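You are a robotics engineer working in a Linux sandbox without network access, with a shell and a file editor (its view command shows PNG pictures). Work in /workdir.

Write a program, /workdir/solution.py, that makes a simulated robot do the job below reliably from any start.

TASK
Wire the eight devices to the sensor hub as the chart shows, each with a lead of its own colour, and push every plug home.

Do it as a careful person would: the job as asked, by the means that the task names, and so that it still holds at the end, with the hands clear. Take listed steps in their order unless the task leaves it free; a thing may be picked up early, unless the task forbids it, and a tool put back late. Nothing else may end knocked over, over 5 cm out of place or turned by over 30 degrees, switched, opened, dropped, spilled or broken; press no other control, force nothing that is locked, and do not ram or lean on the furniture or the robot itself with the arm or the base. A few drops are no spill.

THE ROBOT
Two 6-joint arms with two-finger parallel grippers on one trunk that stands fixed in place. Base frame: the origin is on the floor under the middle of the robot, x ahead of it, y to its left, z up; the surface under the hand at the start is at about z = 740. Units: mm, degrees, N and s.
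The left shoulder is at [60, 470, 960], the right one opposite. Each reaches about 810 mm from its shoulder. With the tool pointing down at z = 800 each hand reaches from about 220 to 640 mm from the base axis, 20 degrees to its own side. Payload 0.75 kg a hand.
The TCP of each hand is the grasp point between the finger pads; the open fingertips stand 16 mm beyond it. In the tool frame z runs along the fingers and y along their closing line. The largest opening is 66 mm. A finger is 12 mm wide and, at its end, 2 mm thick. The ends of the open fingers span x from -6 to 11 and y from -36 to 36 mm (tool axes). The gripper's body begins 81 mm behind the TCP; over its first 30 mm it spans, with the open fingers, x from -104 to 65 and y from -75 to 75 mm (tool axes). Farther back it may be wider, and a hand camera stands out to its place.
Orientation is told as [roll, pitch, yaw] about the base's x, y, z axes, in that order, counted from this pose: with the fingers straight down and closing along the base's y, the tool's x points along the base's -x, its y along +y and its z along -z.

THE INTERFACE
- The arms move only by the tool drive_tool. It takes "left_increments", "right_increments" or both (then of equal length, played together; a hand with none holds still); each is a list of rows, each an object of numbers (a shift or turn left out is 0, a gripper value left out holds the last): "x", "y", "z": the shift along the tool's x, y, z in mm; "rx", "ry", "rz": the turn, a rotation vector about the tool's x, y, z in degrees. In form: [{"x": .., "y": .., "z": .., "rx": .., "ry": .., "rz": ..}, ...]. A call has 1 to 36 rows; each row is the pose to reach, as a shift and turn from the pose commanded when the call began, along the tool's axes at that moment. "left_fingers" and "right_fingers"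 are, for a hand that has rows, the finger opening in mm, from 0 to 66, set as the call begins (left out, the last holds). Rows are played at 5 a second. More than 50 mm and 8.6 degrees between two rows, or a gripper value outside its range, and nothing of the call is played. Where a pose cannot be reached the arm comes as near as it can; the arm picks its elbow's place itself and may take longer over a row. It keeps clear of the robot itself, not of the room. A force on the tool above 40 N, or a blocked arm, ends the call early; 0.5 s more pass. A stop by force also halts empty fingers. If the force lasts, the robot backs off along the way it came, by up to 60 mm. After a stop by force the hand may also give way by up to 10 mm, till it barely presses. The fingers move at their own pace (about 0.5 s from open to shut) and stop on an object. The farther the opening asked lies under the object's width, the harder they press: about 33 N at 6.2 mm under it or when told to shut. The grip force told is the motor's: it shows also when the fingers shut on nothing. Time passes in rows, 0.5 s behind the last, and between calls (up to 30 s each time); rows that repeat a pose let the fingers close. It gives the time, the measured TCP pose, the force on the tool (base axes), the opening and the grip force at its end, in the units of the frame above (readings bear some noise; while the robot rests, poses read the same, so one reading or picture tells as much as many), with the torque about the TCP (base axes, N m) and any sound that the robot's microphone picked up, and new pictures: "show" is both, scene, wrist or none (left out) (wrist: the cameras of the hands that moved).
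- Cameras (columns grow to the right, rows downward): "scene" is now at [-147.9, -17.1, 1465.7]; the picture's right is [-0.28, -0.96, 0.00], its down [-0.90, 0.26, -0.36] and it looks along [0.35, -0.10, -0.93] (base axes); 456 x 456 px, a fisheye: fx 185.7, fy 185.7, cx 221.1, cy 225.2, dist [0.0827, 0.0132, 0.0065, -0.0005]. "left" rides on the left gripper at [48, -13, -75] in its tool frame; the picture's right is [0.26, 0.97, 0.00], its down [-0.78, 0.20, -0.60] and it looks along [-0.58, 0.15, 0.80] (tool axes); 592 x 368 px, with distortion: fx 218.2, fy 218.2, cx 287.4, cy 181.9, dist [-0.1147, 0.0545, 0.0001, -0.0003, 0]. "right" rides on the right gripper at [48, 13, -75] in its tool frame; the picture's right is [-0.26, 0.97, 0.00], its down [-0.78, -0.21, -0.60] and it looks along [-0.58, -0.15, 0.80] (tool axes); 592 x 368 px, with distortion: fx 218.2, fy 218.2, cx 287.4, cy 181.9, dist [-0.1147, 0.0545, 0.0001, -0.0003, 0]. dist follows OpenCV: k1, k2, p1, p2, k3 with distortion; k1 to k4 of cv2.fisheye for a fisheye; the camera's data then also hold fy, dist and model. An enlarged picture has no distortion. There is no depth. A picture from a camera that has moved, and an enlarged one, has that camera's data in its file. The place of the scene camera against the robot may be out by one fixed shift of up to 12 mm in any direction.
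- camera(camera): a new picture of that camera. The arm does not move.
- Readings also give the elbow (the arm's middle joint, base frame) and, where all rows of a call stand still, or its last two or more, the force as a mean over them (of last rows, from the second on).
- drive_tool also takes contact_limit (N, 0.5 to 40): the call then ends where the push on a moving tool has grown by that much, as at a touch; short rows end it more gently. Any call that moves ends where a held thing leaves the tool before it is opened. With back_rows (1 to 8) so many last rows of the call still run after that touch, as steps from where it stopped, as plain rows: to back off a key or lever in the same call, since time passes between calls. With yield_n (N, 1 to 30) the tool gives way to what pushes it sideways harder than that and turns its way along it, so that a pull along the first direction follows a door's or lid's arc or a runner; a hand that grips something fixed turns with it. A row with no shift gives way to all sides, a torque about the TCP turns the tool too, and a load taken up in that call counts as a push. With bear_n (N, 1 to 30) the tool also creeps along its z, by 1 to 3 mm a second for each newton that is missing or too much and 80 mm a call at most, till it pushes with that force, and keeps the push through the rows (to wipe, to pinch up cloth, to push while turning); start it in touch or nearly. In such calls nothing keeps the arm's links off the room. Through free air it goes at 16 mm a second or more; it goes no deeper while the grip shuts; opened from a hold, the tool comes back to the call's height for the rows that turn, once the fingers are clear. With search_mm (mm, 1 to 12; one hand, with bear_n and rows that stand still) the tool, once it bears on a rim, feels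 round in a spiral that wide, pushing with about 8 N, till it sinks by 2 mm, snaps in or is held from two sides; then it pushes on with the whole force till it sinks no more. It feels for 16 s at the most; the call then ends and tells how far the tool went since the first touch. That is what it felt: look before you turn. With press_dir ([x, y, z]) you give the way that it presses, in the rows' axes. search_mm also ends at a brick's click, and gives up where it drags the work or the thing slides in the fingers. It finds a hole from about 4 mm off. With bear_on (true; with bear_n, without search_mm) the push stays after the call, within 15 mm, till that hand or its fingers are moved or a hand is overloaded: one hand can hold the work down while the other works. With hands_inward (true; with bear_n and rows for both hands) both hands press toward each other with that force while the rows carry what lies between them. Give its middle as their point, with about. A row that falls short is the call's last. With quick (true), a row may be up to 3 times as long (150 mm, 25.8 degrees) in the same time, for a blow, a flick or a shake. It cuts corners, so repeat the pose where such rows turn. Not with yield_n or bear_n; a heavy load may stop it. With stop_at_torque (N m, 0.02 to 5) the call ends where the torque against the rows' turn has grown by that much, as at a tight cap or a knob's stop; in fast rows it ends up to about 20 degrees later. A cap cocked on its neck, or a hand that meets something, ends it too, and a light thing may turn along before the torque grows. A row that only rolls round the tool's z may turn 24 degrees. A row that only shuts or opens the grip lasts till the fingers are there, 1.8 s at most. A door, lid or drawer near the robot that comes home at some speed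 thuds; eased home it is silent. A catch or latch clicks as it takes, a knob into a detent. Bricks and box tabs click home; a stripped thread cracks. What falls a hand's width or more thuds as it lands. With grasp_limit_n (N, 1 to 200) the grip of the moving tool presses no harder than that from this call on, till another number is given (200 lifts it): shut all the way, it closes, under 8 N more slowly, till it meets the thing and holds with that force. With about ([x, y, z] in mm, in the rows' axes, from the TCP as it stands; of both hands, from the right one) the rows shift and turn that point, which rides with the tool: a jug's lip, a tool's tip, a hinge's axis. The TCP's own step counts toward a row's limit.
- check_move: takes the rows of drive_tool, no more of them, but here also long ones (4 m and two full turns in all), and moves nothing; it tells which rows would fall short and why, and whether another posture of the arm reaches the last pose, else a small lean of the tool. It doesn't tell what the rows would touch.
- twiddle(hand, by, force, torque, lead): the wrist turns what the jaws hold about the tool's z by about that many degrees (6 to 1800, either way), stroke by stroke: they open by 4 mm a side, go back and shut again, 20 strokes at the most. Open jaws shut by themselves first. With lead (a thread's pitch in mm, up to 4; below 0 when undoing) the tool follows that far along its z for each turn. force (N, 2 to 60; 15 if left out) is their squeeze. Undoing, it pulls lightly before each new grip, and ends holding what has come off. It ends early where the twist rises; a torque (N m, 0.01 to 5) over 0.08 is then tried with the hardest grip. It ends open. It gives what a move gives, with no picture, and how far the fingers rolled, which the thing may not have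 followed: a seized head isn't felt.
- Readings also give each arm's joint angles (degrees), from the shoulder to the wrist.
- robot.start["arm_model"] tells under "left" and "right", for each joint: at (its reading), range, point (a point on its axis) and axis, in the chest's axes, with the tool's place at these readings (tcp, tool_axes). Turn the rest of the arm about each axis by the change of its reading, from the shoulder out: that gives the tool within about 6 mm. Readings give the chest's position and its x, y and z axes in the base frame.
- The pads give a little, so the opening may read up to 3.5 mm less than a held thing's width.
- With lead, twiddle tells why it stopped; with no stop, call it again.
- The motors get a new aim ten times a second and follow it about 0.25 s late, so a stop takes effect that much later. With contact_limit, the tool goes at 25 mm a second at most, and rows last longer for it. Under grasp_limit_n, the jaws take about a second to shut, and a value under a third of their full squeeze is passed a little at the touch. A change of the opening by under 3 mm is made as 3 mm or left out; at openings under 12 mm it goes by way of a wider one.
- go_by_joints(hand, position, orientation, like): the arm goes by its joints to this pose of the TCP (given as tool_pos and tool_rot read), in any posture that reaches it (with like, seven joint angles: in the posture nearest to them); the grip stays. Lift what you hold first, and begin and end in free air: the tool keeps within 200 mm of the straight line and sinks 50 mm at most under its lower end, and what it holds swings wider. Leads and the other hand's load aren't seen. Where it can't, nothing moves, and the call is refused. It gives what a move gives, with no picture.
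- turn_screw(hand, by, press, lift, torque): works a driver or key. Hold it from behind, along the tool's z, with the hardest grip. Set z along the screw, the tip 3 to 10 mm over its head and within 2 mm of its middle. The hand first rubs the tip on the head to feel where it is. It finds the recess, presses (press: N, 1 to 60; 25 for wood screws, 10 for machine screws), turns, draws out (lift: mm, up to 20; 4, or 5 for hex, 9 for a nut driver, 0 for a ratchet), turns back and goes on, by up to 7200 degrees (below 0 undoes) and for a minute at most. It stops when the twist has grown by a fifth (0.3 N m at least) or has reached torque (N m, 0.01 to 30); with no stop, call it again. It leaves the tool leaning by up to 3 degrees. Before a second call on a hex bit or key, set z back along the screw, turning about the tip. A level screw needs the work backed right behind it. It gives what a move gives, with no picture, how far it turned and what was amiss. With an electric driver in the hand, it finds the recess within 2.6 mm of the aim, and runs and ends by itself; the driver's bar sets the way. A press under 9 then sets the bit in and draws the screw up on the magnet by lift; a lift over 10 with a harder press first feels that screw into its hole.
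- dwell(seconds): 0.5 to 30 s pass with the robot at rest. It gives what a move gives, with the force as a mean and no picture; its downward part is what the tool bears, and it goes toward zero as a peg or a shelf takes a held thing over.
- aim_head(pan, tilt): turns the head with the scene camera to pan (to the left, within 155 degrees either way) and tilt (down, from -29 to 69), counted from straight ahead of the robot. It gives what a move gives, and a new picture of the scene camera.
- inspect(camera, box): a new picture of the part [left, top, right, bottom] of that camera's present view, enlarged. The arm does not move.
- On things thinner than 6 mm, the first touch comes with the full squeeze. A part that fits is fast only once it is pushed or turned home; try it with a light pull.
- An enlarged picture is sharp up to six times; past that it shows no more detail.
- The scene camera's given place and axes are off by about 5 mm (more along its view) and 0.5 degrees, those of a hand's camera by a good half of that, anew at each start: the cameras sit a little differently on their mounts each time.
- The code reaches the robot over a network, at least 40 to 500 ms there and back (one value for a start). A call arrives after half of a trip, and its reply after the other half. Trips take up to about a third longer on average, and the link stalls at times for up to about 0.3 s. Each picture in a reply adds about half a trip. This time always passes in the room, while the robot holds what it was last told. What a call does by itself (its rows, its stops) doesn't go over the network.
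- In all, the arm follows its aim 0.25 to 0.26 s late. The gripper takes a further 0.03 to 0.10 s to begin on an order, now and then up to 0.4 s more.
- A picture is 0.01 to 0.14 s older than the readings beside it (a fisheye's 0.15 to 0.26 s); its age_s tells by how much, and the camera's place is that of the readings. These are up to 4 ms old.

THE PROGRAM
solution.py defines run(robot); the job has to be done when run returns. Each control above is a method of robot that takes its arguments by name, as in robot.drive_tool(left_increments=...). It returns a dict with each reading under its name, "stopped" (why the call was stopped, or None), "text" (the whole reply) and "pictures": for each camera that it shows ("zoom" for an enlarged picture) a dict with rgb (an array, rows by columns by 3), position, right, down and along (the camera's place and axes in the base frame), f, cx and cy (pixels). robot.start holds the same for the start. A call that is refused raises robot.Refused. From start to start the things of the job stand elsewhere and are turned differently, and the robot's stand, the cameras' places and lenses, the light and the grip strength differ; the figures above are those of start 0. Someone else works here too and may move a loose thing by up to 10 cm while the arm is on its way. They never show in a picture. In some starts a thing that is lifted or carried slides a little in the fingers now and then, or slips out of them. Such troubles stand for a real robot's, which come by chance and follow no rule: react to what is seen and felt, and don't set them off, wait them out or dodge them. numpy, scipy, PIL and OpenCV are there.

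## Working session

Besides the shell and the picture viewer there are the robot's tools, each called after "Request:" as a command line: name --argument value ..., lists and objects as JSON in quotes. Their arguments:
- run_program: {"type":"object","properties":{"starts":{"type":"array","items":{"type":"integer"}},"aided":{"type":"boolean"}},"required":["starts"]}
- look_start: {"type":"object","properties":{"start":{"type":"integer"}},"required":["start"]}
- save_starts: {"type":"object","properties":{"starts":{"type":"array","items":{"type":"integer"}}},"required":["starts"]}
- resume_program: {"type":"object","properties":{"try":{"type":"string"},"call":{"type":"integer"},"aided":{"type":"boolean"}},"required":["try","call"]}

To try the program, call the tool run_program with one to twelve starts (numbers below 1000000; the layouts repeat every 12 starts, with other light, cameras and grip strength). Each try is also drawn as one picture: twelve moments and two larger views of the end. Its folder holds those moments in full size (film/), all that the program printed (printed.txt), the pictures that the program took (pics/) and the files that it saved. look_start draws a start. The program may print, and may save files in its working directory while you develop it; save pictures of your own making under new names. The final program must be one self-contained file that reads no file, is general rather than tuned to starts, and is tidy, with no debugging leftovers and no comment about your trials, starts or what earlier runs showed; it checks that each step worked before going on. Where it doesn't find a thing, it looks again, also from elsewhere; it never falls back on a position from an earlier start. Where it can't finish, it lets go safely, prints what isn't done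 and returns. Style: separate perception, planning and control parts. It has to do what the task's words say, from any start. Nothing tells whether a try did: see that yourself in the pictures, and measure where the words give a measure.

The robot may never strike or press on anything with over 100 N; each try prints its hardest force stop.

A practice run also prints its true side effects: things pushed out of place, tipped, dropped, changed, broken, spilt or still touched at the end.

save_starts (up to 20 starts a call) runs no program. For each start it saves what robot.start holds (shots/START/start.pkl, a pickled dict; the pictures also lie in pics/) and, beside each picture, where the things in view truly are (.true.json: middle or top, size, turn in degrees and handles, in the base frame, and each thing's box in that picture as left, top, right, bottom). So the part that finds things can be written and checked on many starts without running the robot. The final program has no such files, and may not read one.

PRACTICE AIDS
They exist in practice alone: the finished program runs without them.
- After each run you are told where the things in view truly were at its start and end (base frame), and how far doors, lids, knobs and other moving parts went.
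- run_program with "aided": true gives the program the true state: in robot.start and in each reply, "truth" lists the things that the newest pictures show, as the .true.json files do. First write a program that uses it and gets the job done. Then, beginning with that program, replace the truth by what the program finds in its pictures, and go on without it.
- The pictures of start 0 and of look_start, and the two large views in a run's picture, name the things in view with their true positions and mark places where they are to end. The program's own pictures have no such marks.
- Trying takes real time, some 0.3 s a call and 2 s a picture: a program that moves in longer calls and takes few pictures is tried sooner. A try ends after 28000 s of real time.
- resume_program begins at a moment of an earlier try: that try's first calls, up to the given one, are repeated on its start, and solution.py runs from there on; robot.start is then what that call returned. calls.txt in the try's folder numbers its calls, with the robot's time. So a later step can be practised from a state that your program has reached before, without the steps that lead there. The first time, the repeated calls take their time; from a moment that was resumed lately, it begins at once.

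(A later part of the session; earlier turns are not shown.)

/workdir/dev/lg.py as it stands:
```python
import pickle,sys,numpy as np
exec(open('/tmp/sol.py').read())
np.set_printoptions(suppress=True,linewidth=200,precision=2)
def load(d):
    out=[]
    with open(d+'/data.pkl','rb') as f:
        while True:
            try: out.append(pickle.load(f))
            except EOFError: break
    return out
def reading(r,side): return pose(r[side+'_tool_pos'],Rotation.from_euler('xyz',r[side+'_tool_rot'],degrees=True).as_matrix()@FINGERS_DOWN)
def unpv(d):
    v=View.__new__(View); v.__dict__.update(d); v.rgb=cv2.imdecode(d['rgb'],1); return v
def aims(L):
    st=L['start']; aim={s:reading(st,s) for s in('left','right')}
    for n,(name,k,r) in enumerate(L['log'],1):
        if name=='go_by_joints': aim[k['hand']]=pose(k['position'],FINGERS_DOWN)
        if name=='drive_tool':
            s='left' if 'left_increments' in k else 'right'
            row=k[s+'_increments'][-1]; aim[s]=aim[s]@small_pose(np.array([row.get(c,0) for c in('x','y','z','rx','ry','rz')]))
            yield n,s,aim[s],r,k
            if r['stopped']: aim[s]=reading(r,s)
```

```bash
cd /workdir && cat src/25_leads.py
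```

```text
# ======================================================================================
# Perception: the leads on the table
# ======================================================================================

@dataclass(eq=False)
class Plug:
    """A plug's middle and the unit vector towards its tip."""
    centre: np.ndarray
    axis: np.ndarray
    score: float = 1.0
    socket: float = None

    @classmethod
    def seated(cls, y):
        return cls(socket_point(y) + (SEAT_DEPTH - PLUG_HALF) * X, X, socket=y)

    @property
    def heading(self):
        return float(heading_of(self.axis))

    @property
    def frame(self):
        """Its place and heading as a pose on the table."""
        return pose(self.centre * (1, 1, 0), turn(self.heading * Z))

    def at(self, along):
        return self.centre + np.multiply.outer(along, self.axis)

    def moved(self, frame):
        return Plug(apply(frame, self.centre), frame[:3, :3] @ self.axis, self.score)


@dataclass(eq=False)
class Lead:
    """Two plugs, the cable's course between them if known, and how far they may have moved since they were seen."""
    colour: str
    plugs: list
    link: Link = None
    cable: np.ndarray = None
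    roam: float = 8.0
    failures: int = 0
    shifts: int = 0

    def loose(self):
        return [plug for plug in self.plugs if plug.socket is None]

    def seated(self):
        return [plug for plug in self.plugs if plug.socket is not None]

    def course(self, plug):
        """The cable's course from this plug on, as far as it is known."""
        if self.cable is None:
            return plug.at(-PLUG_HALF - Trail.STRIDE * np.arange(1, 8))
        first, last = np.linalg.norm(self.cable[[0, -1]] - plug.at(-PLUG_HALF), axis=1)
        return self.cable if first < last else self.cable[::-1]


def plug_radius(along):
    return np.interp(along, *PLUG_OUTLINE.T, left=CABLE_RADIUS, right=0.0)


class TableMap:
    """The table in front of the rack as seen from above."""
    STEP = 1.5
    RIDGE_ANGLES = 18
    HIDDEN_BEFORE_X = -318.0

    def __init__(self, views):
        self.grid = Grid.level(-165, 0, 195, 530, self.STEP, PLUG_RADIUS)
        fine = Grid(self.grid.point(-0.25, -0.25), self.grid.down / 2, self.grid.right / 2, 2 * np.array(self.grid.shape))
        image, seen = mosaic(views, fine)
        self.image = cv2.resize(image, self.grid.shape[::-1], interpolation=cv2.INTER_AREA)
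        self.seen = seen[::2, ::2] & (self.grid.points()[..., 0] > self.HIDDEN_BEFORE_X)
        self.eye = views[0].eye
        self.light = np.log(self.image.max(2) + 12.0).astype(np.float32)
        self.light[~seen[::2, ::2]] = np.median(self.light[self.seen])
        layers = self._layers()
        self.things = self._things(layers)
        self.ridges = self._ridges(layers)
        self.plugs = self._plugs()
        self.empty_sockets = {point[1] for view in views for point, _ in find_holes(view, 2)}

    def _kernel_axes(self, heading, size):
        x, y = -np.mgrid[-size:size + 1, -size:size + 1] * self.STEP
        cos, sin = direction(heading)[:2]
        return x * cos + y * sin, y * cos - x * sin

    def _layers(self):
        """For each colour, how much each place stands out from the table in it (0 to 1)."""
        table = cv2.morphologyEx(cv2.medianBlur(self.light, 5), cv2.MORPH_OPEN, np.ones((17, 17), np.uint8))
        table = cv2.blur(table, (17, 17))
        yellow = np.clip((yellowness(self.image) - 0.2) / 0.3, 0, 1)
        return {'yellow': yellow, 'grey': np.clip((self.light - table - 0.08) / 0.3, 0, 1) * (1 - yellow)}

    def _things(self, layers):
        """The points of the map, short of the rail, at which something other than the table shows."""
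        points = self.grid.points()
        labels, _ = ndimage.label((sum(layers.values()) > 0.7) & self.seen & (points[..., 0] < -14), np.ones((3, 3)))
        return points[(labels > 0) & (np.bincount(labels.ravel())[labels] > 8)]

    def _ridges(self, layers):
        """For each colour and direction, how much each place looks like a piece of cable (0 to 1)."""
        ridges = {colour: [] for colour in layers}
        for heading in np.arange(self.RIDGE_ANGLES) * 180 / self.RIDGE_ANGLES:
            along, across = self._kernel_axes(heading, 7)
            middle, *sides = (np.exp(-(along / 5.5) ** 2 - ((across - t) / 1.2) ** 2) for t in (0, -4.5, 4.5))
            for colour, layer in layers.items():
                core, left, right = (cv2.filter2D(layer, -1, k / k.sum()) for k in (middle, *sides))
                ridges[colour].append(core - 0.45 * np.minimum(left, right) - 0.25 * np.maximum(left, right))
        return {colour: np.clip(np.array(stack) / 0.75, 0, 1) for colour, stack in ridges.items()}

    def _plugs(self):
        """Whatever looks like a loose plug, by colour. A doubtful one is listed both ways round."""
        light = self.light - self.light.mean()
        headings, scores = np.arange(0, 360, 10), []
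        for heading in headings:
            along, across = self._kernel_axes(heading, 29)
            inside = np.clip((plug_radius(along) - np.abs(across)) / self.STEP + 0.5, 0, 1) * (along < PLUG_HALF)
            weight = (np.abs(across) < 13) * (np.abs(along + 3) < 37) * np.where((along > 6.5) & (inside > 0), 0.6, 1.0)
            shape = inside - (inside * weight).sum() / weight.sum()
            spread = cv2.filter2D(light ** 2, -1, weight) - cv2.filter2D(light, -1, weight) ** 2 / weight.sum()
            norm = np.sqrt((shape ** 2 * weight).sum() * (np.maximum(spread, 0) + weight.sum() * 0.05 ** 2))
            scores.append(cv2.filter2D(light, -1, shape * weight) / norm)
        scores = np.array(scores)
        tops = (scores == ndimage.maximum_filter(scores, (7, 11, 11), mode=('wrap', 'nearest', 'nearest'))) & (scores > 0.45)
        found = {colour: [] for colour in self.ridges}
        for k, i, j in sorted(zip(*np.nonzero(tops)), key=lambda index: -scores[index]):
            before, top, after = scores[[k - 1, k, (k + 1) % len(headings)], i, j]
            heading = headings[k] + 5 * (after - before) / (2 * top - before - after + 1e-9)
            plug = Plug(self.grid.point(i, j), direction(heading), float(top))
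            body = self.cells(plug.at(np.arange(-14, 5, 2.0)))
            if plug.at(np.array([-20, 20]))[:, 0].max() < -5 and self.seen[body].all():
                fan = heading + np.arange(-24, 25, 6)
                tails = plug.at(-PLUG_HALF) - np.multiply.outer([6, 12, 18, 24], direction(fan))
                names = [colour_name(colour) for colour in self.image[body]]
                for colour in found:
                    if names.count(colour) >= 3:
                        doubt = 0.35 * self.lack_of_cable(colour, tails, fan).min(1).mean() + 0.1 * (names.count(colour) < 5)
                        found[colour].append(replace(plug, score=plug.score - doubt))
        return {colour: sorted((plug for plug in plugs if plug.score > 0.45), key=lambda plug: -plug.score)[:14]
                for colour, plugs in found.items()}

    def cells(self, points):
        return tuple(np.clip(np.round(v).astype(int), 0, n - 1) for v, n in zip(self.grid.pixel(points), self.grid.shape))

    def lack_of_cable(self, colour, points, headings):
        """0 where a cable of this colour runs through the point along the heading, 1 where none does."""
        cells = self.cells(points)
        layer = np.round(np.asarray(headings) * self.RIDGE_ANGLES / 180).astype(int) % self.RIDGE_ANGLES
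        return np.where(self.seen[cells], (1 - self.ridges[colour][(layer, *cells)]) ** 2, 0.2)

    def at_height(self, points, z=PLUG_RADIUS):
        """Slides points along their lines of sight to a height; by default to where they show on the map."""
        sight = points - self.eye
        return self.eye + sight * ((z - self.eye[2]) / sight[..., 2])[..., None]


class Trail:
    """The likely courses of a cable from a plug to about its middle, found by a beam search."""
    STRIDE, WIDTH, LEEWAY = 4.0, 400, 10
    BENDS = np.array([0, -4, 4, -9, 9, -16, 16, -26, 26.0])

    def __init__(self, table, plug, colour):
        start, behind = table.at_height(plug.at(np.array([-PLUG_HALF, -PLUG_HALF - 5])))
        heading = heading_of(behind - start)
        places = start + np.outer([0, -1.5, 1.5, -3, 3], direction(heading + 90))
        headings, turning, costs = np.full(5, heading), np.zeros(5), np.zeros(5)
        self.half = int((CABLE_LENGTH / 2 + (0 if plug.socket is None else 30)) / self.STRIDE)
        self.history, ends, self.end_index = [], [], []
        for count in range(self.half + self.LEEWAY):
            parents = np.repeat(np.arange(len(places)), len(self.BENDS))
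            bends = np.tile(self.BENDS, len(places))
            headings = headings[parents] + bends
            places = places[parents] + self.STRIDE * direction(headings)
            costs = (costs[parents] + table.lack_of_cable(colour, places, headings)
                     + (bends / 35) ** 2 + ((bends - turning[parents]) / 30) ** 2)
            order = np.argsort(costs)
            cells = np.round(places[:, :2] / 3) @ (1e5, 1e2) + np.round(headings % 360 / 12)
            keep = order[np.sort(np.unique(cells[order], return_index=True)[1])[:self.WIDTH]]
            places, headings, turning, costs = places[keep], headings[keep], bends[keep], costs[keep]
            self.history.append((places, parents[keep]))
            surplus = np.full(len(keep), (count + 1 - self.half) * self.STRIDE / 14)
            state = np.c_[places[:, :2] / 3, direction(headings)[:, :2] * 4, np.sqrt(costs), surplus]
            if count + 1 == self.half:
                self.middle = state
            if count + self.LEEWAY >= self.half:
                ends.append(state)
                self.end_index += [(count, k) for k in range(len(keep))]
        self.ends = cKDTree(np.vstack(ends))

    def _course(self, count, index):
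        course = []
        for places, parents in self.history[count::-1]:
            course.append(places[index])
            index = parents[index]
        return np.array(course[::-1])

    def join(self, other):
        """Cost and course of the best cable from this plug to the other's."""
        gaps, partners = other.ends.query(self.middle * (1, 1, -1, -1, 0, 0), distance_upper_bound=8.0)
        costs = gaps ** 2 + self.middle[:, 4] ** 2
        best = costs.argmin()
        if not np.isfinite(costs[best]):
            return np.inf, None
        return costs[best], np.vstack([self._course(self.half - 1, best), other._course(*other.end_index[partners[best]])[::-1]])


def overlapping(first, second):
    along = np.linspace(-14, 14, 8)
    return np.linalg.norm(first.at(along)[:, None] - second.at(along), axis=2).min() < 7


def count_near(points, point):
    return sum(np.linalg.norm((other - point)[:2]) < 8 for other in points)


def cheapest_disjoint(choices, clash):
    """One (cost, plugs, ...) from each list such that no two plugs clash and the sum of costs is least."""
    partial = [(0.0, (), ())]
    for options in choices:
        partial = sorted(((cost + option[0], used + option[1], chosen + (option,))
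                          for cost, used, chosen in partial for option in options
                          if not any((a, b) in clash for a in used for b in option[1])),
                         key=lambda entry: entry[0])[:300]
    return partial[0][2] if partial else ()


class LeadFinder:
    """Tells which plugs on a map of the table belong to which lead of one colour."""
    WORST_CABLE, UNSEEN = 30.0, 15.0

    def __init__(self, table, colour, phantoms=()):
        """Phantoms are places at which a close look found no plug."""
        self.table, self.colour = table, colour
        self.plugs = [replace(plug, score=plug.score - 0.08 * count_near(phantoms, plug.centre)) for plug in table.plugs[colour]]
        self.plugs = [plug for plug in self.plugs if plug.score > 0.45]
        self.trails = {plug: Trail(table, plug, colour) for plug in self.plugs}
        self.clash = {(a, b) for a in self.plugs for b in self.plugs if overlapping(a, b)}
        self.cables = {}

    def _cable(self, first, second):
        if (first, second) not in self.cables:
            if first not in self.trails:
                self.trails[first] = Trail(self.table, first, self.colour)
            cost, course = self.trails[first].join(self.trails[second])
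            self.cables[first, second] = (cost, course) if cost < self.WORST_CABLE else (self.WORST_CABLE, None)
        return self.cables[first, second]

    def _pairs(self):
        return [pair for pair in itertools.combinations(self.plugs, 2) if pair not in self.clash]

    @staticmethod
    def _doubt(plug):
        return 35 * max(0.82 - plug.score, 0)

    def discover(self, count):
        """So many leads, of which nothing is known yet; the two plugs of an unused lead lie close."""
        options = []
        for pair in self._pairs():
            cost, course = self._cable(*pair)
            apart = np.linalg.norm(pair[0].centre - pair[1].centre)
            if course is not None:
                options.append((cost + sum(map(self._doubt, pair)) + min(apart, 200) / 30, pair, course))
        chosen = cheapest_disjoint([options] * count, self.clash)
        return [Lead(self.colour, list(pair), cable=course) for _, pair, course in chosen]

    def _options(self, lead):
        def moved(old, new):
            shift = np.linalg.norm(new.centre - old.centre) + 25 * np.linalg.norm(new.axis - old.axis)
            return self._doubt(new) + 5 * math.log1p(shift / lead.roam)

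        options, loose = [], lead.loose()
        if len(loose) == 2:
            for pair in self._pairs():
                cost, course = self._cable(*pair)
                for order in (pair, pair[::-1]):
                    options.append((cost + sum(map(moved, loose, order)), order, order, course))
            for plug, k in itertools.product(self.plugs, (0, 1)):
                order = (plug, None) if k == 0 else (None, plug)
                options.append((self.WORST_CABLE + moved(loose[k], plug) + self.UNSEEN, (plug,), order, None))
        else:
            for plug in self.plugs:
                cost, course = self._cable(lead.seated()[0], plug)
                options.append((cost + moved(loose[0], plug), (plug,), (plug,), course))
        options = sorted(options, key=lambda option: option[0])[:25]
        return options + [(self.WORST_CABLE + self.UNSEEN * len(loose), (), (None,) * len(loose), None)]

    def update(self, leads):
        """Gives known leads the plugs that fit the cables' courses and their last places best."""
        chosen = cheapest_disjoint([self._options(lead) for lead in leads], self.clash)
        for lead, (_, _, found, course) in zip(leads, chosen):
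            for old, new in zip(lead.loose(), found):
                old.score = 0.0 if new is None else new.score
                if new is not None:
                    old.centre, old.axis = new.centre, new.axis
            lead.cable = course
            if None not in found:
                lead.roam = Lead.roam



class Clutter:
    """Where cables and other plugs are around a plug that is to be taken.

    What the loose plugs and their cables do not account for hangs from the sockets, at a
    height that one picture does not tell; so it counts at each height that it may have.
    """

    def __init__(self, table, leads, target):
        def covered(plug, course):
            along = np.arange(-PLUG_HALF, PLUG_HALF, 1.5)
            gaps, nearest = cKDTree(plug.at(along)).query(table.things)
            return (gaps < plug_radius(along)[nearest] + 4) | (cKDTree(course).query(table.things)[0] < 5.5)

        own, lying = np.zeros((2, len(table.things)), bool)
        for lead in leads:
            for plug in (plug for plug in lead.loose() if plug.score):
                lying |= covered(plug, lead.course(plug)[:56])
                if plug is target:
                    own = covered(plug, lead.course(plug)[:40])
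        hanging = table.things[~lying]
        hanging = hanging[cKDTree(hanging).query_ball_point(hanging, 5.0, return_length=True) > 9]
        lowest, highest = np.interp(hanging[:, 0], (-150, -30), (3, 34)), np.interp(hanging[:, 0], (-260, -90), (16, 46))
        hanging = np.vstack([table.at_height(hanging, z) for z in np.linspace(lowest, highest, 3)])
        self.points = np.vstack([hanging, table.things[lying & ~own]])
        self.weights = np.where(np.arange(len(self.points)) < len(hanging), 1.0, 0.5)
        self.plan = cKDTree(self.points[:, :2])
        self.seated = [plug for lead in leads for plug in lead.seated()]

    def around(self, point, reach):
        """The points within reach of a place, and how bad it is to catch each."""
        near = self.plan.query_ball_point(point[:2], reach)
        return self.points[near], self.weights[near]

    def clearance(self, points):
        return self.plan.query(points[..., :2])[0]
```

```bash
cd /workdir && cat dev/src_v2/30_plan.py; cat src/28_close.py
```

```text
# ======================================================================================
# Planning
# ======================================================================================

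OPENING = 22.0
HAND_POINTS = np.array([(across * (6.5 + 0.33 * t), side * (OPENING / 2 + out * (2 + 0.3 * t)), 16 - t)
                        for t in range(0, 71, 5) for across in (-1, -0.5, 0, 0.5, 1) for side in (-1, 1) for out in (0, 1)]
                       + [(x, side * 21, z) for x, z in ((-97, -90), (65, -70)) for side in (-1, 1)])


def backed(tool, distance):
    """The pose so far back along the fingers."""
    return shifted(tool, -distance * tool[:3, 2])


def holding(held, tip, roll):
    """The tool's pose at which a held plug, given in the tool frame, points into the rack with its tip at this point."""
    rotation = tool_rotation(0, math.degrees(math.atan2(held.axis[2], -held.axis[0])), roll)
    return pose(tip - rotation @ held.at(PLUG_HALF), rotation)


@dataclass
class Grip:
    """Which arm takes a plug, at which spot of the plug's frame, and how its fingers lean and roll."""
    arm: object
    spot: np.ndarray
    lean: float
    roll: float
    socket_roll: float = 0.0
    hazard: float = 0.0
    cost: float = 0.0

    @property
    def overhang(self):
        """How far the plug's middle is from the fingers."""
        return np.linalg.norm(self.spot[:2, 3])

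    def held(self):
        """Where a plug that is taken by its middle will sit in the tool frame."""
        lean = math.radians(self.lean)
        rotation = tool_rotation(0, self.lean)
        height = 16 * math.cos(lean) + 10 * math.sin(lean) + 0.24 * abs(self.roll) - PLUG_RADIUS
        return Plug(np.array([height * math.tan(lean) + 1.5, 0, -height]) @ rotation, X @ rotation)

    def on(self, plug):
        """The tool's pose for taking this plug from the table."""
        return plug.frame @ self.spot @ holding(self.held(), (PLUG_HALF, 0, PLUG_RADIUS), self.roll)


@dataclass
class Step:
    """A plug is to be seated in a socket, or else to be laid at a better place."""
    lead: Lead
    plug: Plug
    grip: Grip
    socket: float = None
    place: Plug = None


def strain(arm, tool, longest):
    """How awkward a pose is: a stretched arm is imprecise and a straight wrist is singular."""
    reach, bend, side, twist = arm.calibration.posture(tool)
    if reach > longest or bend < 7 or bend > 105 or (side < -1 and bend < 20) or abs(twist) > 160:
        return np.inf
    return (max(reach - longest + 50, 0) / 22) ** 2 + (max(17 - bend, 0) / 4) ** 2 + (max(-side, 0) / 3) ** 2


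def hazard(tool, clutter):
    """How likely open fingers at this pose are to catch a cable or to hit a plug or the rack."""
    hand = apply(tool, HAND_POINTS)
    if (((hand[:, 0] > -6) & (hand[:, 2] < 100)) | ((hand[:, 0] > 8) & (hand[:, 2] < 160))).any():
        return np.inf
    along = np.linspace(-PLUG_HALF, PLUG_HALF - 1, 19)
    gap = min([(np.linalg.norm(hand[:, None] - plug.at(along), axis=2) - plug_radius(along)).min()
               for plug in clutter.seated if np.linalg.norm(plug.centre - tool[:3, 3]) < 90], default=2)
    points, weights = clutter.around(tool[:3, 3], 50)
    x, y, z = apply(inverse(tool), points).T
    outside = np.maximum(np.abs(x) - 7 - 0.25 * (16 - z), np.abs(y) - OPENING / 2 - 3)
    caught = np.sort(np.clip(1 - outside / 5, 0, 1) * weights)[-4:].sum() / 4
    return np.inf if gap < -1 else 8 * caught + 3 * max(2 - gap, 0)


def assign_links(leads, links):
    """Gives each link the lead of its colour that lies in the same order from left to right."""
    for colour in {link.colour for link in links}:
        mine = sorted((lead for lead in leads if lead.colour == colour), key=lambda lead: sum(p.centre[1] for p in lead.plugs))
        for lead, link in zip(mine, sorted((link for link in links if link.colour == colour), key=lambda link: link.device)):
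            lead.link = link


def open_ends(lead):
    """(plug, socket) for each end of a lead that is still to be seated, such that the cable gets no loop."""
    taken = [plug.socket for plug in lead.seated()]
    sockets = sorted(y for y in (lead.link.device, lead.link.port) if y not in taken)
    plugs = sorted(lead.loose(), key=lambda plug: plug.centre[1])
    if len(plugs) == 2 and lead.cable is not None:
        headings = np.r_[180, heading_of(-plugs[0].axis), heading_of(np.diff(lead.course(plugs[0]), axis=0)), plugs[1].heading, 0]
        if wrap(np.diff(headings)).sum() > 0:
            plugs.reverse()
    return list(zip(plugs, sockets))


def lane(link, socket):
    """Where a plug waits for its socket: beside the place at which the cables of the inner devices hang."""
    return link.device + math.copysign(1, link.device) * (7 if socket == link.device else -30)


def intrusion(plug, lane_y, links):
    """How far a plug lies inside the stretch that the cables of these links will hang over, or short of its lane."""
    y = plug.centre[1]
    depths = [min(y - min(link.device, link.port), max(link.device, link.port) - y) + 40 for link in links]
    depths += [abs(lane_y) - y * np.sign(lane_y) for link in links if link.device * lane_y > 0]
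    return max(depths + [0])


class Planner:
    """Chooses the next step.

    A wired cable hangs over the table, where fingers that reach for a plug would catch it.
    So the inner devices are wired first, and the other leads are laid aside before that.
    """
    PATIENCE, MOST_FAILURES, MOST_SHIFTS = 4, 12, 8

    def __init__(self, arms, leads):
        self.arms, self.leads = arms, leads
        self.setbacks = []

    def queue(self):
        """The unfinished leads in the order in which they are to be wired."""
        def rank(lead):
            return lead.failures // self.PATIENCE, abs(lead.link.device), abs(lead.link.device - lead.link.port)

        return sorted((lead for lead in self.leads if lead.loose() and lead.failures < self.MOST_FAILURES), key=rank)

    def next_step(self, table):
        """What to do next for the first lead of the queue, or None if none of its plugs can be taken."""
        queue = self.queue()
        for count in range(len(queue) - 1, 0, -1):
            step = self._make_room(queue[count], [lead.link for lead in queue[:count]], table)
            if step:
                return step
        lead = queue[0]
        for plug, socket in sorted(open_ends(lead), key=lambda end: -abs(end[0].centre[1] - end[1])):
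            step = plug.score and self._advance(lead, plug, socket, Clutter(table, self.leads, plug))
            if step:
                return step
        return None

    def _make_room(self, lead, links, table):
        """The step that lays a plug of this lead out of the way of the links, if there is need for it."""
        for plug, socket in sorted(open_ends(lead), key=lambda end: end[1] != lead.link.device):
            y = lane(lead.link, socket)
            if plug.score and lead.shifts < self.MOST_SHIFTS and intrusion(plug, y, links) > 12:
                step = self._shift(lead, plug, socket, Clutter(table, self.leads, plug))
                if step and intrusion(step.place, y, links) < intrusion(plug, y, links) - 9:
                    return step
        return None

    def _advance(self, lead, plug, socket, clutter):
        """Seats the plug, unless it is safer to fetch it out into the open first."""
        wiring, allowed = self._wiring(lead, plug, socket, clutter), 2.5 + 0.3 * lead.shifts
        if wiring and wiring.grip.hazard < allowed:
            return wiring
        shift = self._shift(lead, plug, socket, clutter)
        return wiring if wiring and (not shift or wiring.grip.hazard < shift.grip.hazard + allowed) else shift

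    def _grips(self, plug, spot, leans, clutter):
        """The ways in which a plug can be taken at a spot."""
        for arm, lean, roll in itertools.product(self.arms, leans, (0, 8)):
            grip = Grip(arm, spot, lean, -arm.sign * roll)
            tool = grip.on(plug)
            grip.cost = strain(arm, tool, 586) + (roll / 6) ** 2
            if np.isfinite(grip.cost):
                grip.hazard = hazard(tool, clutter) + 2 * count_near(self.setbacks, (plug.frame @ spot)[:3, 3])
                grip.cost += grip.hazard
            if np.isfinite(grip.cost):
                yield grip

    def _wiring(self, lead, plug, socket, clutter):
        """The best way for one arm both to take the plug and to seat it, or None."""
        options = []
        for grip in self._grips(plug, np.eye(4), (16, 19, 22, 25, 28, 32, 36), clutter):
            for roll in -grip.arm.sign * np.array([0, 8, 16, 23, 29, 35]):
                tool = holding(grip.held(), socket_point(socket) + SEAT_DEPTH * X, roll)
                cost = grip.cost + strain(grip.arm, tool, 570) + (roll / 25) ** 2 + ((grip.lean - 24) / 8) ** 2
                options.append(replace(grip, socket_roll=roll, cost=cost))
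        best = min((grip for grip in options if np.isfinite(grip.cost)), key=lambda grip: grip.cost, default=None)
        return best and Step(lead, plug, best, socket=socket)

    def _shift(self, lead, plug, socket, clutter):
        """The best way to take a plug, if need be by its cable, and to lay it at a free place, or None."""
        course = lead.course(plug)
        spots = [pose(along * X) for along in (0, 11, -9, -22)]
        spots += [inverse(plug.frame) @ pose((*course[k, :2], -1.5), turn(heading_of(course[k - 2] - course[k + 2]) * Z))
                  for k in (3, 6, 10, 15, 20) if k + 2 < len(course)]
        grips = [replace(grip, cost=grip.cost + math.sqrt(grip.overhang) / 3 + ((grip.lean - 12) / 16) ** 2)
                 for spot in spots for grip in self._grips(plug, spot, (0, 10, 18, 26, 34), clutter)]
        places = self._places(lead, plug, lane(lead.link, socket), clutter)
        options = [(grip.cost + cost + strain(grip.arm, grip.on(place), 586), Step(lead, plug, grip, place=place))
                   for arm in self.arms for grip in sorted((g for g in grips if g.arm is arm), key=lambda g: g.cost)[:4]
                   for cost, place in places]
        return min((option for option in options if np.isfinite(option[0])), key=lambda option: option[0], default=(0, None))[1]

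    @staticmethod
    def _places(lead, plug, y, clutter):
        """(cost, place) for the freest places near a lane that suit the cable, the best of each strip of the table."""
        centres = np.moveaxis(np.mgrid[-270:-79:10, -448:449:4, PLUG_RADIUS:PLUG_RADIUS + 1], 0, -1).reshape(-1, 3)
        course = lead.course(plug)
        bight = course[45] if len(course) > 45 else plug.centre - 200 * X
        axes = direction(np.clip(heading_of(centres - bight), -35, 35))
        gaps = clutter.clearance(centres + np.multiply.outer(np.arange(-28, 21, 8), axes)).min(0)
        slack = np.linalg.norm(plug.centre - bight) - np.linalg.norm(centres - bight, axis=1)
        costs = ((np.maximum(21 - gaps, 0) / 3) ** 2 + np.abs(centres[:, 1] - y) / 10 + ((centres[:, 0] + 125) / 55) ** 2
                 + np.maximum(slack, 0) / 40 + 3 * (np.linalg.norm(centres - plug.centre, axis=1) < 15))
        for anchor in lead.seated():
            span = np.linalg.norm(centres - PLUG_HALF * axes - anchor.at(-PLUG_HALF), axis=1)
            costs[span > CABLE_LENGTH - 70] = np.inf
        order = np.argsort(costs)
        best = order[np.unique(centres[order, 1] // 64, return_index=True)[1]]
        return [(costs[k], Plug(centres[k], axes[k])) for k in best]


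class HoleSearch:
    """Where a hole may lie, relative to where it seems to be, after tries that missed it."""

    def __init__(self):
        self.offsets = np.moveaxis(np.mgrid[-4:4.1:0.2, -4:4.1:0.2], 0, -1)
        self.belief = (1 + ((self.offsets / (1.3, 1.8)) ** 2).sum(-1)) ** -2

    def missed(self, offset):
        self.belief *= 1 - 0.85 * np.exp(-((self.offsets - offset) ** 2).sum(-1) ** 2)

    def best(self):
        chance = ndimage.gaussian_filter(self.belief, 3.5)
        return self.offsets[np.unravel_index(chance.argmax(), chance.shape)]


# ======================================================================================
# Perception: a plug or a socket at close range
# ======================================================================================

def bilinear(image, pixels):
    pixels = np.asarray(pixels, np.float32)
    values = cv2.remap(image, pixels.reshape(len(pixels), -1, 2), None, cv2.INTER_LINEAR)
    return values.reshape(pixels.shape[:-1] + image.shape[2:])


class Edges:
    """How strong an edge runs across a given direction anywhere in a picture, from 0 to 1."""

    def __init__(self, view, blur):
        image = cv2.GaussianBlur(np.log(view.rgb + np.float32(10)), (0, 0), blur)
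        dv, du = (blur * slope for slope in np.gradient(image, axis=(0, 1)))
        self.tensor = np.dstack([(du * du).mean(2), 2 * (du * dv).mean(2), (dv * dv).mean(2)])

    def across(self, pixels, normals):
        """For pixels of shape (points, trials, 2) and one normal for each point."""
        weights = np.c_[normals[:, 0] ** 2, normals.prod(1), normals[:, 1] ** 2]
        slope = np.sqrt(np.maximum((bilinear(self.tensor, pixels) * weights[:, None]).sum(-1), 0))
        return slope / (slope + 0.04)


class PlugContour:
    """The rims and flanks that a plug shows to a camera above and behind it."""
    RIMS = ((27.6, 4.5), (17.3, 7.5), (6.4, 7.3), (-16.4, 4.9), (-27.5, 3.0))
    FLANKS = ((22.5, 26.5), (8.0, 16.0), (-13.0, 5.0), (-26.5, -21.0))

    @classmethod
    def curves(cls, plug, eye):
        offset = eye - plug.centre
        offset = offset - plug.axis * (offset @ plug.axis)
        up = unit(offset)
        side = np.cross(plug.axis, up)

        def surface(along, radius, angle):
            return plug.at(along) + np.reshape(radius, (-1, 1)) * (np.outer(np.cos(angle), up) + np.outer(np.sin(angle), side))

        curves = [surface(along, radius, np.linspace(-1.15, 1.15, 16)) for along, radius in cls.RIMS]
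        for ends, sign in itertools.product(cls.FLANKS, (-1, 1)):
            along = np.linspace(*ends, 8)
            radius = plug_radius(along)
            curves.append(surface(along, radius, sign * np.arccos(radius / np.linalg.norm(offset))))
        return curves

    @classmethod
    def project(cls, plug, view):
        """Pixels along the contour and the normals there."""
        curves = [view.project(curve) for curve in cls.curves(plug, view.eye)]
        tangents = unit(np.vstack([np.gradient(curve, axis=0) for curve in curves]))
        return np.vstack(curves), tangents[:, ::-1] * (1, -1)


def nearest_edges(edges, pixels, normals, reach):
    """The offset of the best edge along each normal, and its strength."""
    offsets = np.linspace(-reach, reach, 41)
    strength = edges.across(pixels[:, None] + offsets[:, None] * normals[:, None], normals)
    tops = np.pad((strength[:, 1:-1] >= strength[:, :-2]) & (strength[:, 1:-1] > strength[:, 2:]), ((0, 0), (1, 1)))
    best = (strength * tops * np.exp(-(offsets / reach) ** 2)).argmax(1)
    index = np.arange(len(pixels))
    return offsets[best], (strength * tops)[index, best]


def fit_plug(view, guess, up, spread):
    """Fits a plug's contour to an enlarged picture.

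    The spread tells how far the guess may be out: along the plug, sideways and in the
    direction up (mm), then in yaw and pitch (degrees). The score is the share of the
    contour that was found, less a little for straying from the guess.
    """
    side = unit(np.cross(up, guess.axis))
    frame = np.array([guess.axis, side, np.cross(guess.axis, side)])
    spread = np.array(spread, float)
    scale = view.focal[0] / np.linalg.norm(guess.centre - view.eye)

    def varied(values):
        return Plug(guess.centre + values[:3] @ frame, unit(np.r_[1, np.tan(np.radians(values[3:]))] @ frame))

    def settle(values):
        for window in (1.2, 0.8, 0.5, 0.35):
            pixels, normals = PlugContour.project(varied(values), view)
            offsets, strength = nearest_edges(fine, pixels, normals, window * scale)
            targets = pixels + offsets[:, None] * normals

            def errors(trial):
                return ((PlugContour.project(varied(trial), view)[0] - targets) * normals).sum(1) / scale

            slopes = np.array([errors(values + 0.1 * d) - errors(values) for d in np.eye(5)]).T / 0.1
            misses, step = errors(values), np.zeros(5)
            for _ in range(6):
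                weights = strength / (1 + ((misses + slopes @ step) / (0.3 * window)) ** 2) / 0.3 ** 2
                normal = slopes.T @ (slopes * weights[:, None]) + np.diag(spread ** -2)
                step = -np.linalg.solve(normal, slopes.T @ (weights * misses) + values / spread ** 2)
            values = values + step
        pixels, normals = PlugContour.project(varied(values), view)
        offsets, strength = nearest_edges(fine, pixels, normals, 0.5 * scale)
        share = np.mean(np.minimum(strength / 0.3, 1) * np.exp(-(offsets / (0.3 * scale)) ** 2))
        return replace(varied(values), score=float(share - 0.004 * ((values / spread) ** 2).sum()))

    coarse, fine = Edges(view, 0.35 * scale), Edges(view, max(0.11 * scale, 1.0))
    shifts = np.array(list(itertools.product(*(np.arange(-n, n + 1) / 2 for n in np.round(3.5 * spread[:2])))))
    starts = []
    for angles in itertools.product(*(np.arange(-2 * s // 3 + 1, 2 * s // 3 + 1) * 3.0 for s in spread[3:])):
        values = np.r_[0, 0, 0, angles]
        pixels, normals = PlugContour.project(varied(values), view)
        slopes = np.array([PlugContour.project(varied(values + d), view)[0] - pixels for d in np.eye(5)[:2]])
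        scores = coarse.across(pixels[:, None] + np.einsum('sk,kpc->psc', shifts, slopes), normals).mean(0)
        starts.append((scores.max(), np.r_[shifts[scores.argmax()], 0, angles]))
    starts.sort(key=lambda start: -start[0])
    return max((settle(values) for _, values in starts[:3]), key=lambda plug: plug.score)


def looks_like(view, plug, colour):
    """Whether a lying plug's body has this colour and is brighter than the table beside it."""
    body, *sides = (bilinear(view.rgb, view.project(plug.at(np.arange(-24.0, 4)) + offset))
                    for offset in (2 * Z, 13 * direction(plug.heading + 90), 13 * direction(plug.heading - 90)))
    names = [colour_name(sample) for sample in body]
    return names.count(colour) > len(names) / 3 and np.median(body.max(1)) > 1.15 * min(np.median(s.max(1)) for s in sides)


def find_hole(view, y, plug):
    """Sideways and upward offset of a socket's hole from where it is expected, or None.

    The held plug may hide a part of it.
    """
    step, reach = 0.15, 4.5
    size, shift = int((reach + HOLE_RADIUS) / step) + 2, int(reach / step)
    grid = Grid.upright(y, SOCKET_Z, size * step, size * step, step)
    points = grid.points()
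    image = cv2.GaussianBlur(np.log(view.sample(points)[0].max(2) + np.float32(10)), (0, 0), 1.3)
    sight = unit(points - view.eye)
    hidden = np.zeros(grid.shape, bool)
    for along in np.arange(5.0, PLUG_HALF - 1, 2.0):
        hidden |= np.linalg.norm(np.cross(sight, plug.at(along) - view.eye), axis=2) < plug_radius(along)
    slopes = np.array(np.gradient(image)) * ~hidden
    votes, angles = 0.0, np.radians(np.arange(0, 360, 6))
    for outward in np.c_[np.cos(angles), np.sin(angles)]:
        slope = np.tensordot(outward, slopes, 1)
        centre = size + outward[::-1] * HOLE_RADIUS / step
        votes += cv2.getRectSubPix((np.maximum(slope, 0) / (np.abs(slope) + 0.05)).astype(np.float32),
                                   (2 * shift + 1,) * 2, tuple(centre)) / len(angles)
    i, j, score = peak(votes)
    return (grid.point(i + size - shift, j + size - shift) - socket_point(y))[1:] if score > 0.18 else None
```

```bash
cd /workdir && cat src/00_head.py; cat dev/rec.py dev/st.sh dev/b4.py dev/mock2.py; ls runs | tail -30
```

```text
"""Wires the eight devices to the sensor hub as the chart shows.

Lengths are in mm, angles in degrees, poses are 4x4 matrices. Unless said otherwise,
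places are in the rack frame, which the head camera finds anew in every run: its origin
lies on the table under the middle of the rack's face, x points into the rack, z up.
"""
import contextlib
import copy
import itertools
import math
from dataclasses import dataclass, replace

import cv2
import numpy as np
from scipy import ndimage
from scipy.optimize import least_squares, linear_sum_assignment
from scipy.spatial import cKDTree
from scipy.spatial.transform import Rotation

# Dimensions of the equipment.
TABLE_Z = 740.0
SOCKET_Z = 42.0
DEVICE_Y = (405.0, 335.0, 265.0, 195.0, -195.0, -265.0, -335.0, -405.0)
PORT_Y = tuple(126.0 - 36.0 * k for k in range(8))
HOLE_RADIUS = 5.05
RING_RADIUS = 10.5

# A plug's outline as (place along its axis from the middle, radius); the tip is last.
PLUG_OUTLINE = np.array([(-27.5, 3.0), (-16.6, 5.1), (-16.5, 6.0), (-15.0, 7.45), (6.3, 7.45),
                         (6.5, 7.2), (17.5, 7.2), (17.6, 4.3), (27.5, 4.3)])
PLUG_HALF = 27.5
PLUG_RADIUS = 7.45
SEAT_DEPTH = 10.0
CABLE_RADIUS = 2.2
CABLE_LENGTH = 408.0

X, Y, Z = np.eye(3)


class Trouble(Exception):
    """A step did not work out."""


class NoPlug(Trouble):
    """A close look did not show the plug that was expected."""




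import pickle, time, traceback, random
np.set_printoptions(suppress=True,linewidth=200,precision=2)
class Rec:
    def __init__(s,robot): s._r=robot; s.start=robot.start; s.Refused=robot.Refused; s.n=0; s.clock=0; s.last=robot.start; s.log=[]
    def __getattr__(s,n):
        f=getattr(s._r,n)
        def g(**k):
            r=f(**k); s.n+=1; s.clock=r.get('clock',s.clock)
            if 'left_tool_pos' in r: s.last=r
            s.log.append((n,k,{a:b for a,b in r.items() if a not in('pictures','arm_model')}))
            h=[l for l in r.get('text','').split('\n') if 'heard' in l]
            if h or r.get('stopped'): note('   !',h,r.get('stopped'))
            return r
        return g
G={}
def note(*a):
    if 'out' not in G: G['out']=open('out.txt','w')
    print(G['robot'].n,'%.0fs'%G['robot'].clock,*a,file=G['out'],flush=True)
def keep(tag,**k):
    if 'data' not in G: G['data']=open('data.pkl','wb')
    pickle.dump(dict(tag=tag,n=G['robot'].n,**k),G['data']); G['data'].flush()
def pv(v): return dict(v.__dict__,rgb=cv2.imencode('.png',v.rgb)[1])
def pl(p): return (p.centre,p.axis,p.score,p.socket)
def ps(p): return '(%.0f,%.0f,%.0f h%.0f s%.2f)'%(*p.centre,p.heading,p.score) if p.socket is None else '[%d]'%p.socket
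def pleads(L): return [dict(colour=l.colour,plugs=[pl(p) for p in l.plugs],link=l.link and (l.link.device,l.link.port),cable=l.cable,roam=l.roam,failures=l.failures,shifts=l.shifts) for l in L]
def hook(owner,name,before=None,after=None):
    d=owner if isinstance(owner,dict) else None; f=d[name] if d else getattr(owner,name)
    def g(*a,**k):
        if before: before(*a,**k)
        r=f(*a,**k)
        if after: after(r,*a,**k)
        return r
    if d: d[name]=g
    else: setattr(owner,name,g)
def _fit(r,v,g,up,sp): keep('fit',view=pv(v),guess=pl(g),up=up,spread=sp,result=pl(r),truth=G['robot'].last.get('truth')); note('  fit',r.centre-g.centre,np.degrees(r.axis-g.axis),'z %.1f score %.2f'%(r.centre[2],r.score))
hook(globals(),'fit_plug',after=_fit)
hook(globals(),'find_hole',after=lambda r,v,y,p:note('  hole',r,'tip',p.at(27.5)-socket_point(y)))
hook(TableMap,'__init__',before=lambda s,views:keep('table',views=[pv(v) for v in views],leads=pleads(G['job'].leads)))
def _leads(r,job,*a,**k):
    keep('leads',leads=pleads(job.leads))
    note('leads',' | '.join('%d:'%(DEVICE_Y.index(l.link.device)+1)+' '.join(map(ps,l.plugs))+(' ?' if l.cable is None else '') for l in sorted(job.leads,key=lambda l:-l.link.device) if l.loose()))
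hook(Job,'track_leads',after=_leads); hook(Job,'find_leads',after=_leads); hook(Job,'look_closer',before=lambda j,y:note('CLOSER',y))
hook(Job,'__init__',before=lambda s,r:G.update(job=s))
hook(Hand,'calibrate',after=lambda r,h,*a:note('calibrated',[len(s[2]) for s in h.arm.calibration.sights],h.arm.calibration.values))
def _step(j,s):
    g=s.grip; note('STEP',DEVICE_Y.index(s.lead.link.device)+1,g.arm.side,ps(s.plug),'->',s.socket if s.place is None else ps(s.place),'spot %.0f lean %d roll %d/%d hazard %.1f cost %.1f'%(g.overhang*np.sign(g.spot[0,3]),g.lean,g.roll,g.socket_roll,g.hazard,g.cost),'LODGED' if s.lodged else '')
hook(Job,'perform',before=_step)
hook(Hand,'take',after=lambda r,h,*a:note('  width',h.arm.width))
hook(Hand,'seat',after=lambda r,h,*a:note('SEATED'))
def _F(a): return np.array(G['robot'].last[a.side+'_ft_force'])
hook(Arm,'move',after=lambda r,a,*g,**k:note('    move',g[-1][:3,3],'miss',r,'F',_F(a),'trim',a.motors.trim[:3],'j4 %.0f'%a.joints[4]))
hook(Arm,'press',after=lambda r,a,st,pt:note('    press',st[-1][1],'tip',apply(a.tool,pt),'F',_F(a),'lead %.0f'%np.linalg.norm(a.aim[:3,3]-a.reading[:3,3])))
hook(Trouble,'__init__',before=lambda s,*a:note('TROUBLE',*a))
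Job.MOST_STEPS=40
_run=run
def run(robot):
    G['robot']=robot=Rec(robot)
    try: _run(robot)
    except Exception: note(traceback.format_exc()); raise
    finally: keep('log',log=robot.log,start={k:v for k,v in robot.start.items() if k!='pictures'}); note('END')
#!/bin/bash
# st.sh run start: steps and troubles
grep -E "STEP|TROUBLE|pop|CLOSER|Traceback" runs/$1_start$2/out.txt | sed -E 's/the commanded pose.*//; s/\(stopped in //; s/the force on the tool passed its limit at/F/; s/\(the readings.*//' | cut -c1-150
exec(open('dev/lg.py').read())
import sys
def topview(views,step=1.25):
    g=Grid.level(-135,0,165,480,step,PLUG_RADIUS); f=Grid(g.point(-.25,-.25),g.down/2,g.right/2,2*np.array(g.shape))
    im=cv2.resize(mosaic(views,f)[0],g.shape[::-1],interpolation=cv2.INTER_AREA)
    return g,np.clip(255*(im/min(255,np.percentile(im,99.7)))**0.8,0,255).astype(np.uint8)[...,::-1].copy()
if __name__=='__main__':
    E=[e for e in load(sys.argv[1]) if e['tag']=='table']
    ims=[]
    for k in map(int,sys.argv[2].split(',')):
        if k>=len(E): continue
        g,im=topview([unpv(v) for v in E[k]['views']]); cv2.putText(im,'%d call %d'%(k,E[k]['n']),(5,255),0,.5,(0,255,0)); ims.append(im)
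    if len(ims)%2: ims.append(ims[0]*0)
    cv2.imwrite('/tmp/m.png',np.vstack([np.hstack(ims[i:i+2]) for i in range(0,len(ims),2)])); print(len(E))
exec(open('dev/mock.py').read().split("if __name__")[0])
from scipy.interpolate import CubicHermiteSpline
class FakeTable:
    def __init__(s,leads):
        s.eye=np.array([-650,20,740.]); pts=[]; s.empty_sockets=set(); s.plugs={}
        for l in leads:
            a,b=l.plugs; A,B=a.at(-27.5),b.at(-27.5)
            for m in np.arange(100,1500,10):
                c=CubicHermiteSpline([0,1],[A,B],[-a.axis*m,b.axis*m])(np.linspace(0,1,300)); L=np.r_[0,np.cumsum(np.linalg.norm(np.diff(c,axis=0),axis=1))]
                if L[-1]>408: break
            t=np.arange(4,L[-1]-2,4.); c=np.c_[[np.interp(t,L,c[:,k]) for k in range(3)]].T
            c[:,2]=np.maximum(np.interp(t,[0,170],[a.centre[2],3]),np.interp(L[-1]-t,[0,170],[b.centre[2],3])); l.cable=s.at_height(c)
            pts+=[l.cable+d for d in (0,1.5*Y,-1.5*Y,2*X)]
            for p in l.loose(): pts+=[p.at(np.arange(-20,20,1.5))+direction(p.heading+90)*d for d in(-7,-3,0,3,7)]
        s.things=np.vstack(pts); s.things=s.things[s.things[:,0]<-14]
    at_height=TableMap.at_height
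sol.fit_plug=lambda v,g,*a:Plug(g.centre,g.axis,.8); sol.find_hole=lambda *a:np.zeros(2); sol.looks_like=lambda *a:True
Arm.look=lambda s,*a:None
Head.table=lambda s:FakeTable(job.leads); Job.prepare=lambda s:None; Job.find_leads=lambda s:s.survey(); Job.look_closer=lambda s,y:print('CLOSER',y)
w=Job.perform
def perform(s,st):
    g=st.grip; R.minb=99; R.maxj=0; y=st.plug.centre[1]; w(s,st)
    print('%s %s%d/%d/%d h%.0f c%.0f b%.0f'%('W%d'%st.socket if st.place is None else 'S%d>%d,%d@%d'%(y,*st.place.centre[:2],g.overhang),g.arm.side[0].upper(),g.lean,abs(g.roll),abs(g.socket_roll),g.hazard,g.cost,R.minb),end='; ')
Job.perform=perform
for n in range(int(sys.argv[1]),int(sys.argv[2])):
    R,job,base=make(n); job.planner.leads=job.leads; t=time.time(); print('\nlayout',n); job.work(); job.report(); print(R.rows,R.calls,'%.0fs'%(time.time()-t))
014_start0
015_start13
015_start14
015_start15
015_start16
016_start17
017_start18
017_start19
017_start20
017_start21
017_start22
017_start23
017_start24
017_start25
018_start26
018_start27
018_start28
018_start29
018_start30
018_start31
018_start32
018_start33
019_start34
019_start35
019_start36
019_start37
019_start38
019_start39
019_start40
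019_start41
```

```bash
cd /workdir && for s in 26 27 28 29 30 31 32 33; do echo "== $s: $(tail -n 4 runs/018_start$s/printed.txt | tr '\n' ' ' | cut -c1-200) steps $(grep -c STEP runs/018_start$s/out.txt)"; done; bash dev/st.sh 018 26; python dev/b4.py runs/018_start26 0,4,8,12,16,22
```

```text
== 26: A plug of the yellow lead from device 6 from the left to port 8 has come out. A plug of the yellow lead from device 6 from the left to port 8 has come out. Trying again: a plug has turned in the finge steps 38
== 27: Trying again: the fingers landed on something. Trying again: the right arm was stopped (stopped in row 7 (right hand): the force on the tool passed its limit at 40 N (the readings are from after the s steps 38
== 28: Trying again: the fingers landed on something. Trying again: the fingers landed on something. Not done: the grey lead from device 2 from the left to port 4. 7 of 8 devices are wired.  steps 40
== 29: Not done: the yellow lead from device 6 from the left to port 8. Not done: the grey lead from device 7 from the left to port 6. Not done: the yellow lead from device 8 from the left to port 7. 2 of 8  steps 44
== 30: Trying again: the fingers landed on something. Trying again: the fingers landed on something. 8 of 8 devices are wired.  steps 37
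== 31: 8 of 8 devices are wired.  steps 31
== 32: Trying again: the right arm was stopped (stopped in row 2 (right hand): the force on the tool passed its limit at 47 N (the readings are from after the stop); the commanded pose is now the measured on steps 36
== 33: Not done: the grey lead from device 5 from the left to port 3. Not done: the yellow lead from device 6 from the left to port 8. Not done: the grey lead from device 7 from the left to port 6. 4 of 8 de steps 44
48 65s STEP 1 left (-70,390,7 h10 s0.88) -> (-90,412,7 h18 s1.00) spot 0 lean 18 roll 0/0 hazard 0.0 cost 0.1
64 90s STEP 1 left (-66,348,7 h9 s0.86) -> (-90,376,7 h21 s1.00) spot 0 lean 18 roll 0/0 hazard 0.0 cost 0.1
80 115s STEP 2 left (-150,299,7 h30 s0.88) -> (-90,340,7 h30 s1.00) spot 0 lean 10 roll 0/0 hazard 0.0 cost 0.0
96 140s STEP 2 left (-100,158,7 h-22 s0.76) -> (-90,304,7 h17 s1.00) spot 0 lean 10 roll 0/0 hazard 0.0 cost 0.0
112 166s STEP 2 left (-60,296,7 h11 s0.60) -> (-90,344,7 h18 s1.00) spot 11 lean 26 roll 0/0 hazard 1.2 cost 3.0
128 192s STEP 7 right (-150,-304,7 h22 s0.80) -> (-130,-344,7 h9 s1.00) spot 0 lean 10 roll 0/0 hazard 0.0 cost 0.0
144 218s STEP 8 right (-96,-384,7 h12 s0.84) -> (-100,-412,7 h1 s1.00) spot 0 lean 10 roll 0/0 hazard 0.0 cost 0.0
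160 243s STEP 7 right (-164,-260,7 h29 s0.74) -> (-120,-304,7 h15 s1.00) spot 0 lean 10 roll 0/0 hazard 0.0 cost 0.0
176 268s STEP 7 right (-116,-330,7 h19 s0.75) -> (-110,-344,7 h11 s1.00) spot 0 lean 10 roll 0/0 hazard 1.8 cost 1.9
192 292s STEP 3 left (-158,119,7 h-51 s0.80) -> (-90,272,7 h-3 s1.00) spot -43 lean 10 roll 0/0 hazard 0.0 cost 2.2
208 319s STEP 3 left (-170,108,7 h-52 s0.82) -> (-110,236,7 h-7 s1.00) spot 0 lean 10 roll 0/0 hazard 0.0 cost 0.0
224 346s STEP 6 right (-122,-202,7 h-1 s0.81) -> (-90,-272,7 h-21 s1.00) spot 0 lean 10 roll 0/0 hazard 0.0 cost 0.0
240 371s STEP 4 left (-74,130,7 h31 s0.85) -> 195.0 spot 0 lean 25 roll 0/0 hazard 0.0 cost 0.0
264 408s STEP 4 left (-32,104,7 h-10 s0.69) -> 126.0 spot 0 lean 28 roll 0/0 hazard 0.0 cost 0.2
287 445s STEP 5 right (-105,-79,7 h22 s0.81) -> -195.0 spot 0 lean 25 roll 0/0 hazard 0.0 cost 0.0
309 479s STEP 5 right (-111,-34,7 h42 s0.79) -> 54.0 spot 0 lean 25 roll 0/35 hazard 0.0 cost 2.6
334 519s STEP 6 right (-78,-250,7 h-18 s0.83) -> (-90,-236,7 h-16 s1.00) spot -44 lean 10 roll 0/0 hazard 0.0 cost 2.2
350 545s STEP 6 right (-86,-235,7 h-11 s0.84) -> -126.0 spot 0 lean 25 roll 0/0 hazard 0.0 cost 0.0
373 580s STEP 6 right (-75,-290,7 h-30 s0.89) -> -265.0 spot 0 lean 25 roll 0/0 hazard 0.1 cost 0.1
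396 616s STEP 3 left (-108,234,7 h-2 s0.81) -> -18.0 spot 0 lean 28 roll 0/-35 hazard 0.0 cost 3.6
421 656s STEP 3 left (-72,276,7 h49 s0.82) -> 265.0 spot 0 lean 25 roll 0/0 hazard 0.0 cost 0.0
444 691s STEP 7 right (-116,-308,7 h2 s0.81) -> -54.0 spot 0 lean 16 roll 0/16 hazard 0.0 cost 1.4
467 728s STEP 7 right (-68,-361,7 h-50 s0.84) -> -335.0 spot 0 lean 25 roll 0/0 hazard 0.0 cost 0.0
548 836s STEP 2 left (-129,338,7 h70 s0.68) -> 18.0 spot 0 lean 28 roll 0/-29 hazard 3.9 cost 5.8
552 848s TROUBLE the fingers landed on something
559 855s STEP 2 left (-129,338,7 h70 s0.68) -> 18.0 spot 0 lean 28 roll 0/-29 hazard 5.8 cost 7.7
581 893s STEP 2 left (-102,317,7 h71 s0.81) -> 335.0 spot 0 lean 25 roll 0/0 hazard 0.0 cost 0.0
604 929s STEP 1 left (-90,382,7 h20 s0.79) -> (-100,368,7 h14 s1.00) spot -44 lean 10 roll 0/0 hazard 0.0 cost 2.2
620 954s STEP 1 left (-96,365,7 h11 s0.82) -> 90.0 spot 0 lean 28 roll 0/-8 hazard 0.0 cost 0.4
642 988s STEP 1 left (-70,389,7 h61 s0.85) -> 405.0 spot 0 lean 25 roll 0/0 hazard 0.0 cost 0.0
664 1021s STEP 8 right (-184,-426,7 h-101 s0.85) -> -90.0 spot 0 lean 25 roll 0/0 hazard 0.0 cost 0.0
687 1059s STEP 8 right (-116,-138,7 h9 s0.56) -> (-130,-412,7 h-35 s1.00) spot -91 lean 10 roll 0/0 hazard 0.0 cost 3.2
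695 1078s    ! ['heard: pop'] None
700 1084s    ! ['heard: pop'] None
703 1084s STEP 8 right (-117,-306,7 h-89 s0.68) -> (-80,-436,7 h-35 s1.00) spot -91 lean 10 roll 0/0 hazard 0.0 cost 3.2
719 1111s STEP 6 right (-138,-284,7 h41 s0.76) -> (-90,-236,7 h35 s1.00) spot -22 lean 10 roll 0/0 hazard 0.0 cost 1.6
735 1135s STEP 6 right (-88,-238,7 h12 s0.81) -> -126.0 spot 0 lean 22 roll 0/0 hazard 0.0 cost 0.4
759 1170s STEP 6 right (-110,-350,7 h-40 s0.77) -> (-80,-256,7 h-19 s1.00) spot -44 lean 10 roll 0/0 hazard 0.3 cost 2.5
775 1194s STEP 6 right (-81,-254,7 h-20 s0.91) -> -265.0 spot 0 lean 25 roll 0/0 hazard 0.0 cost 0.0
798 1227s STEP 8 right (-98,-412,7 h-100 s0.85) -> -405.0 spot 0 lean 22 roll 0/0 hazard 0.0 cost 0.1
845 1294s TROUBLE a plug has turned in the fingers
855 1308s STEP 8 right (-94,-415,7 h-81 s0.82) -> -405.0 spot 0 lean 22 roll 0/0 hazard 2.3 cost 2.3
39
```

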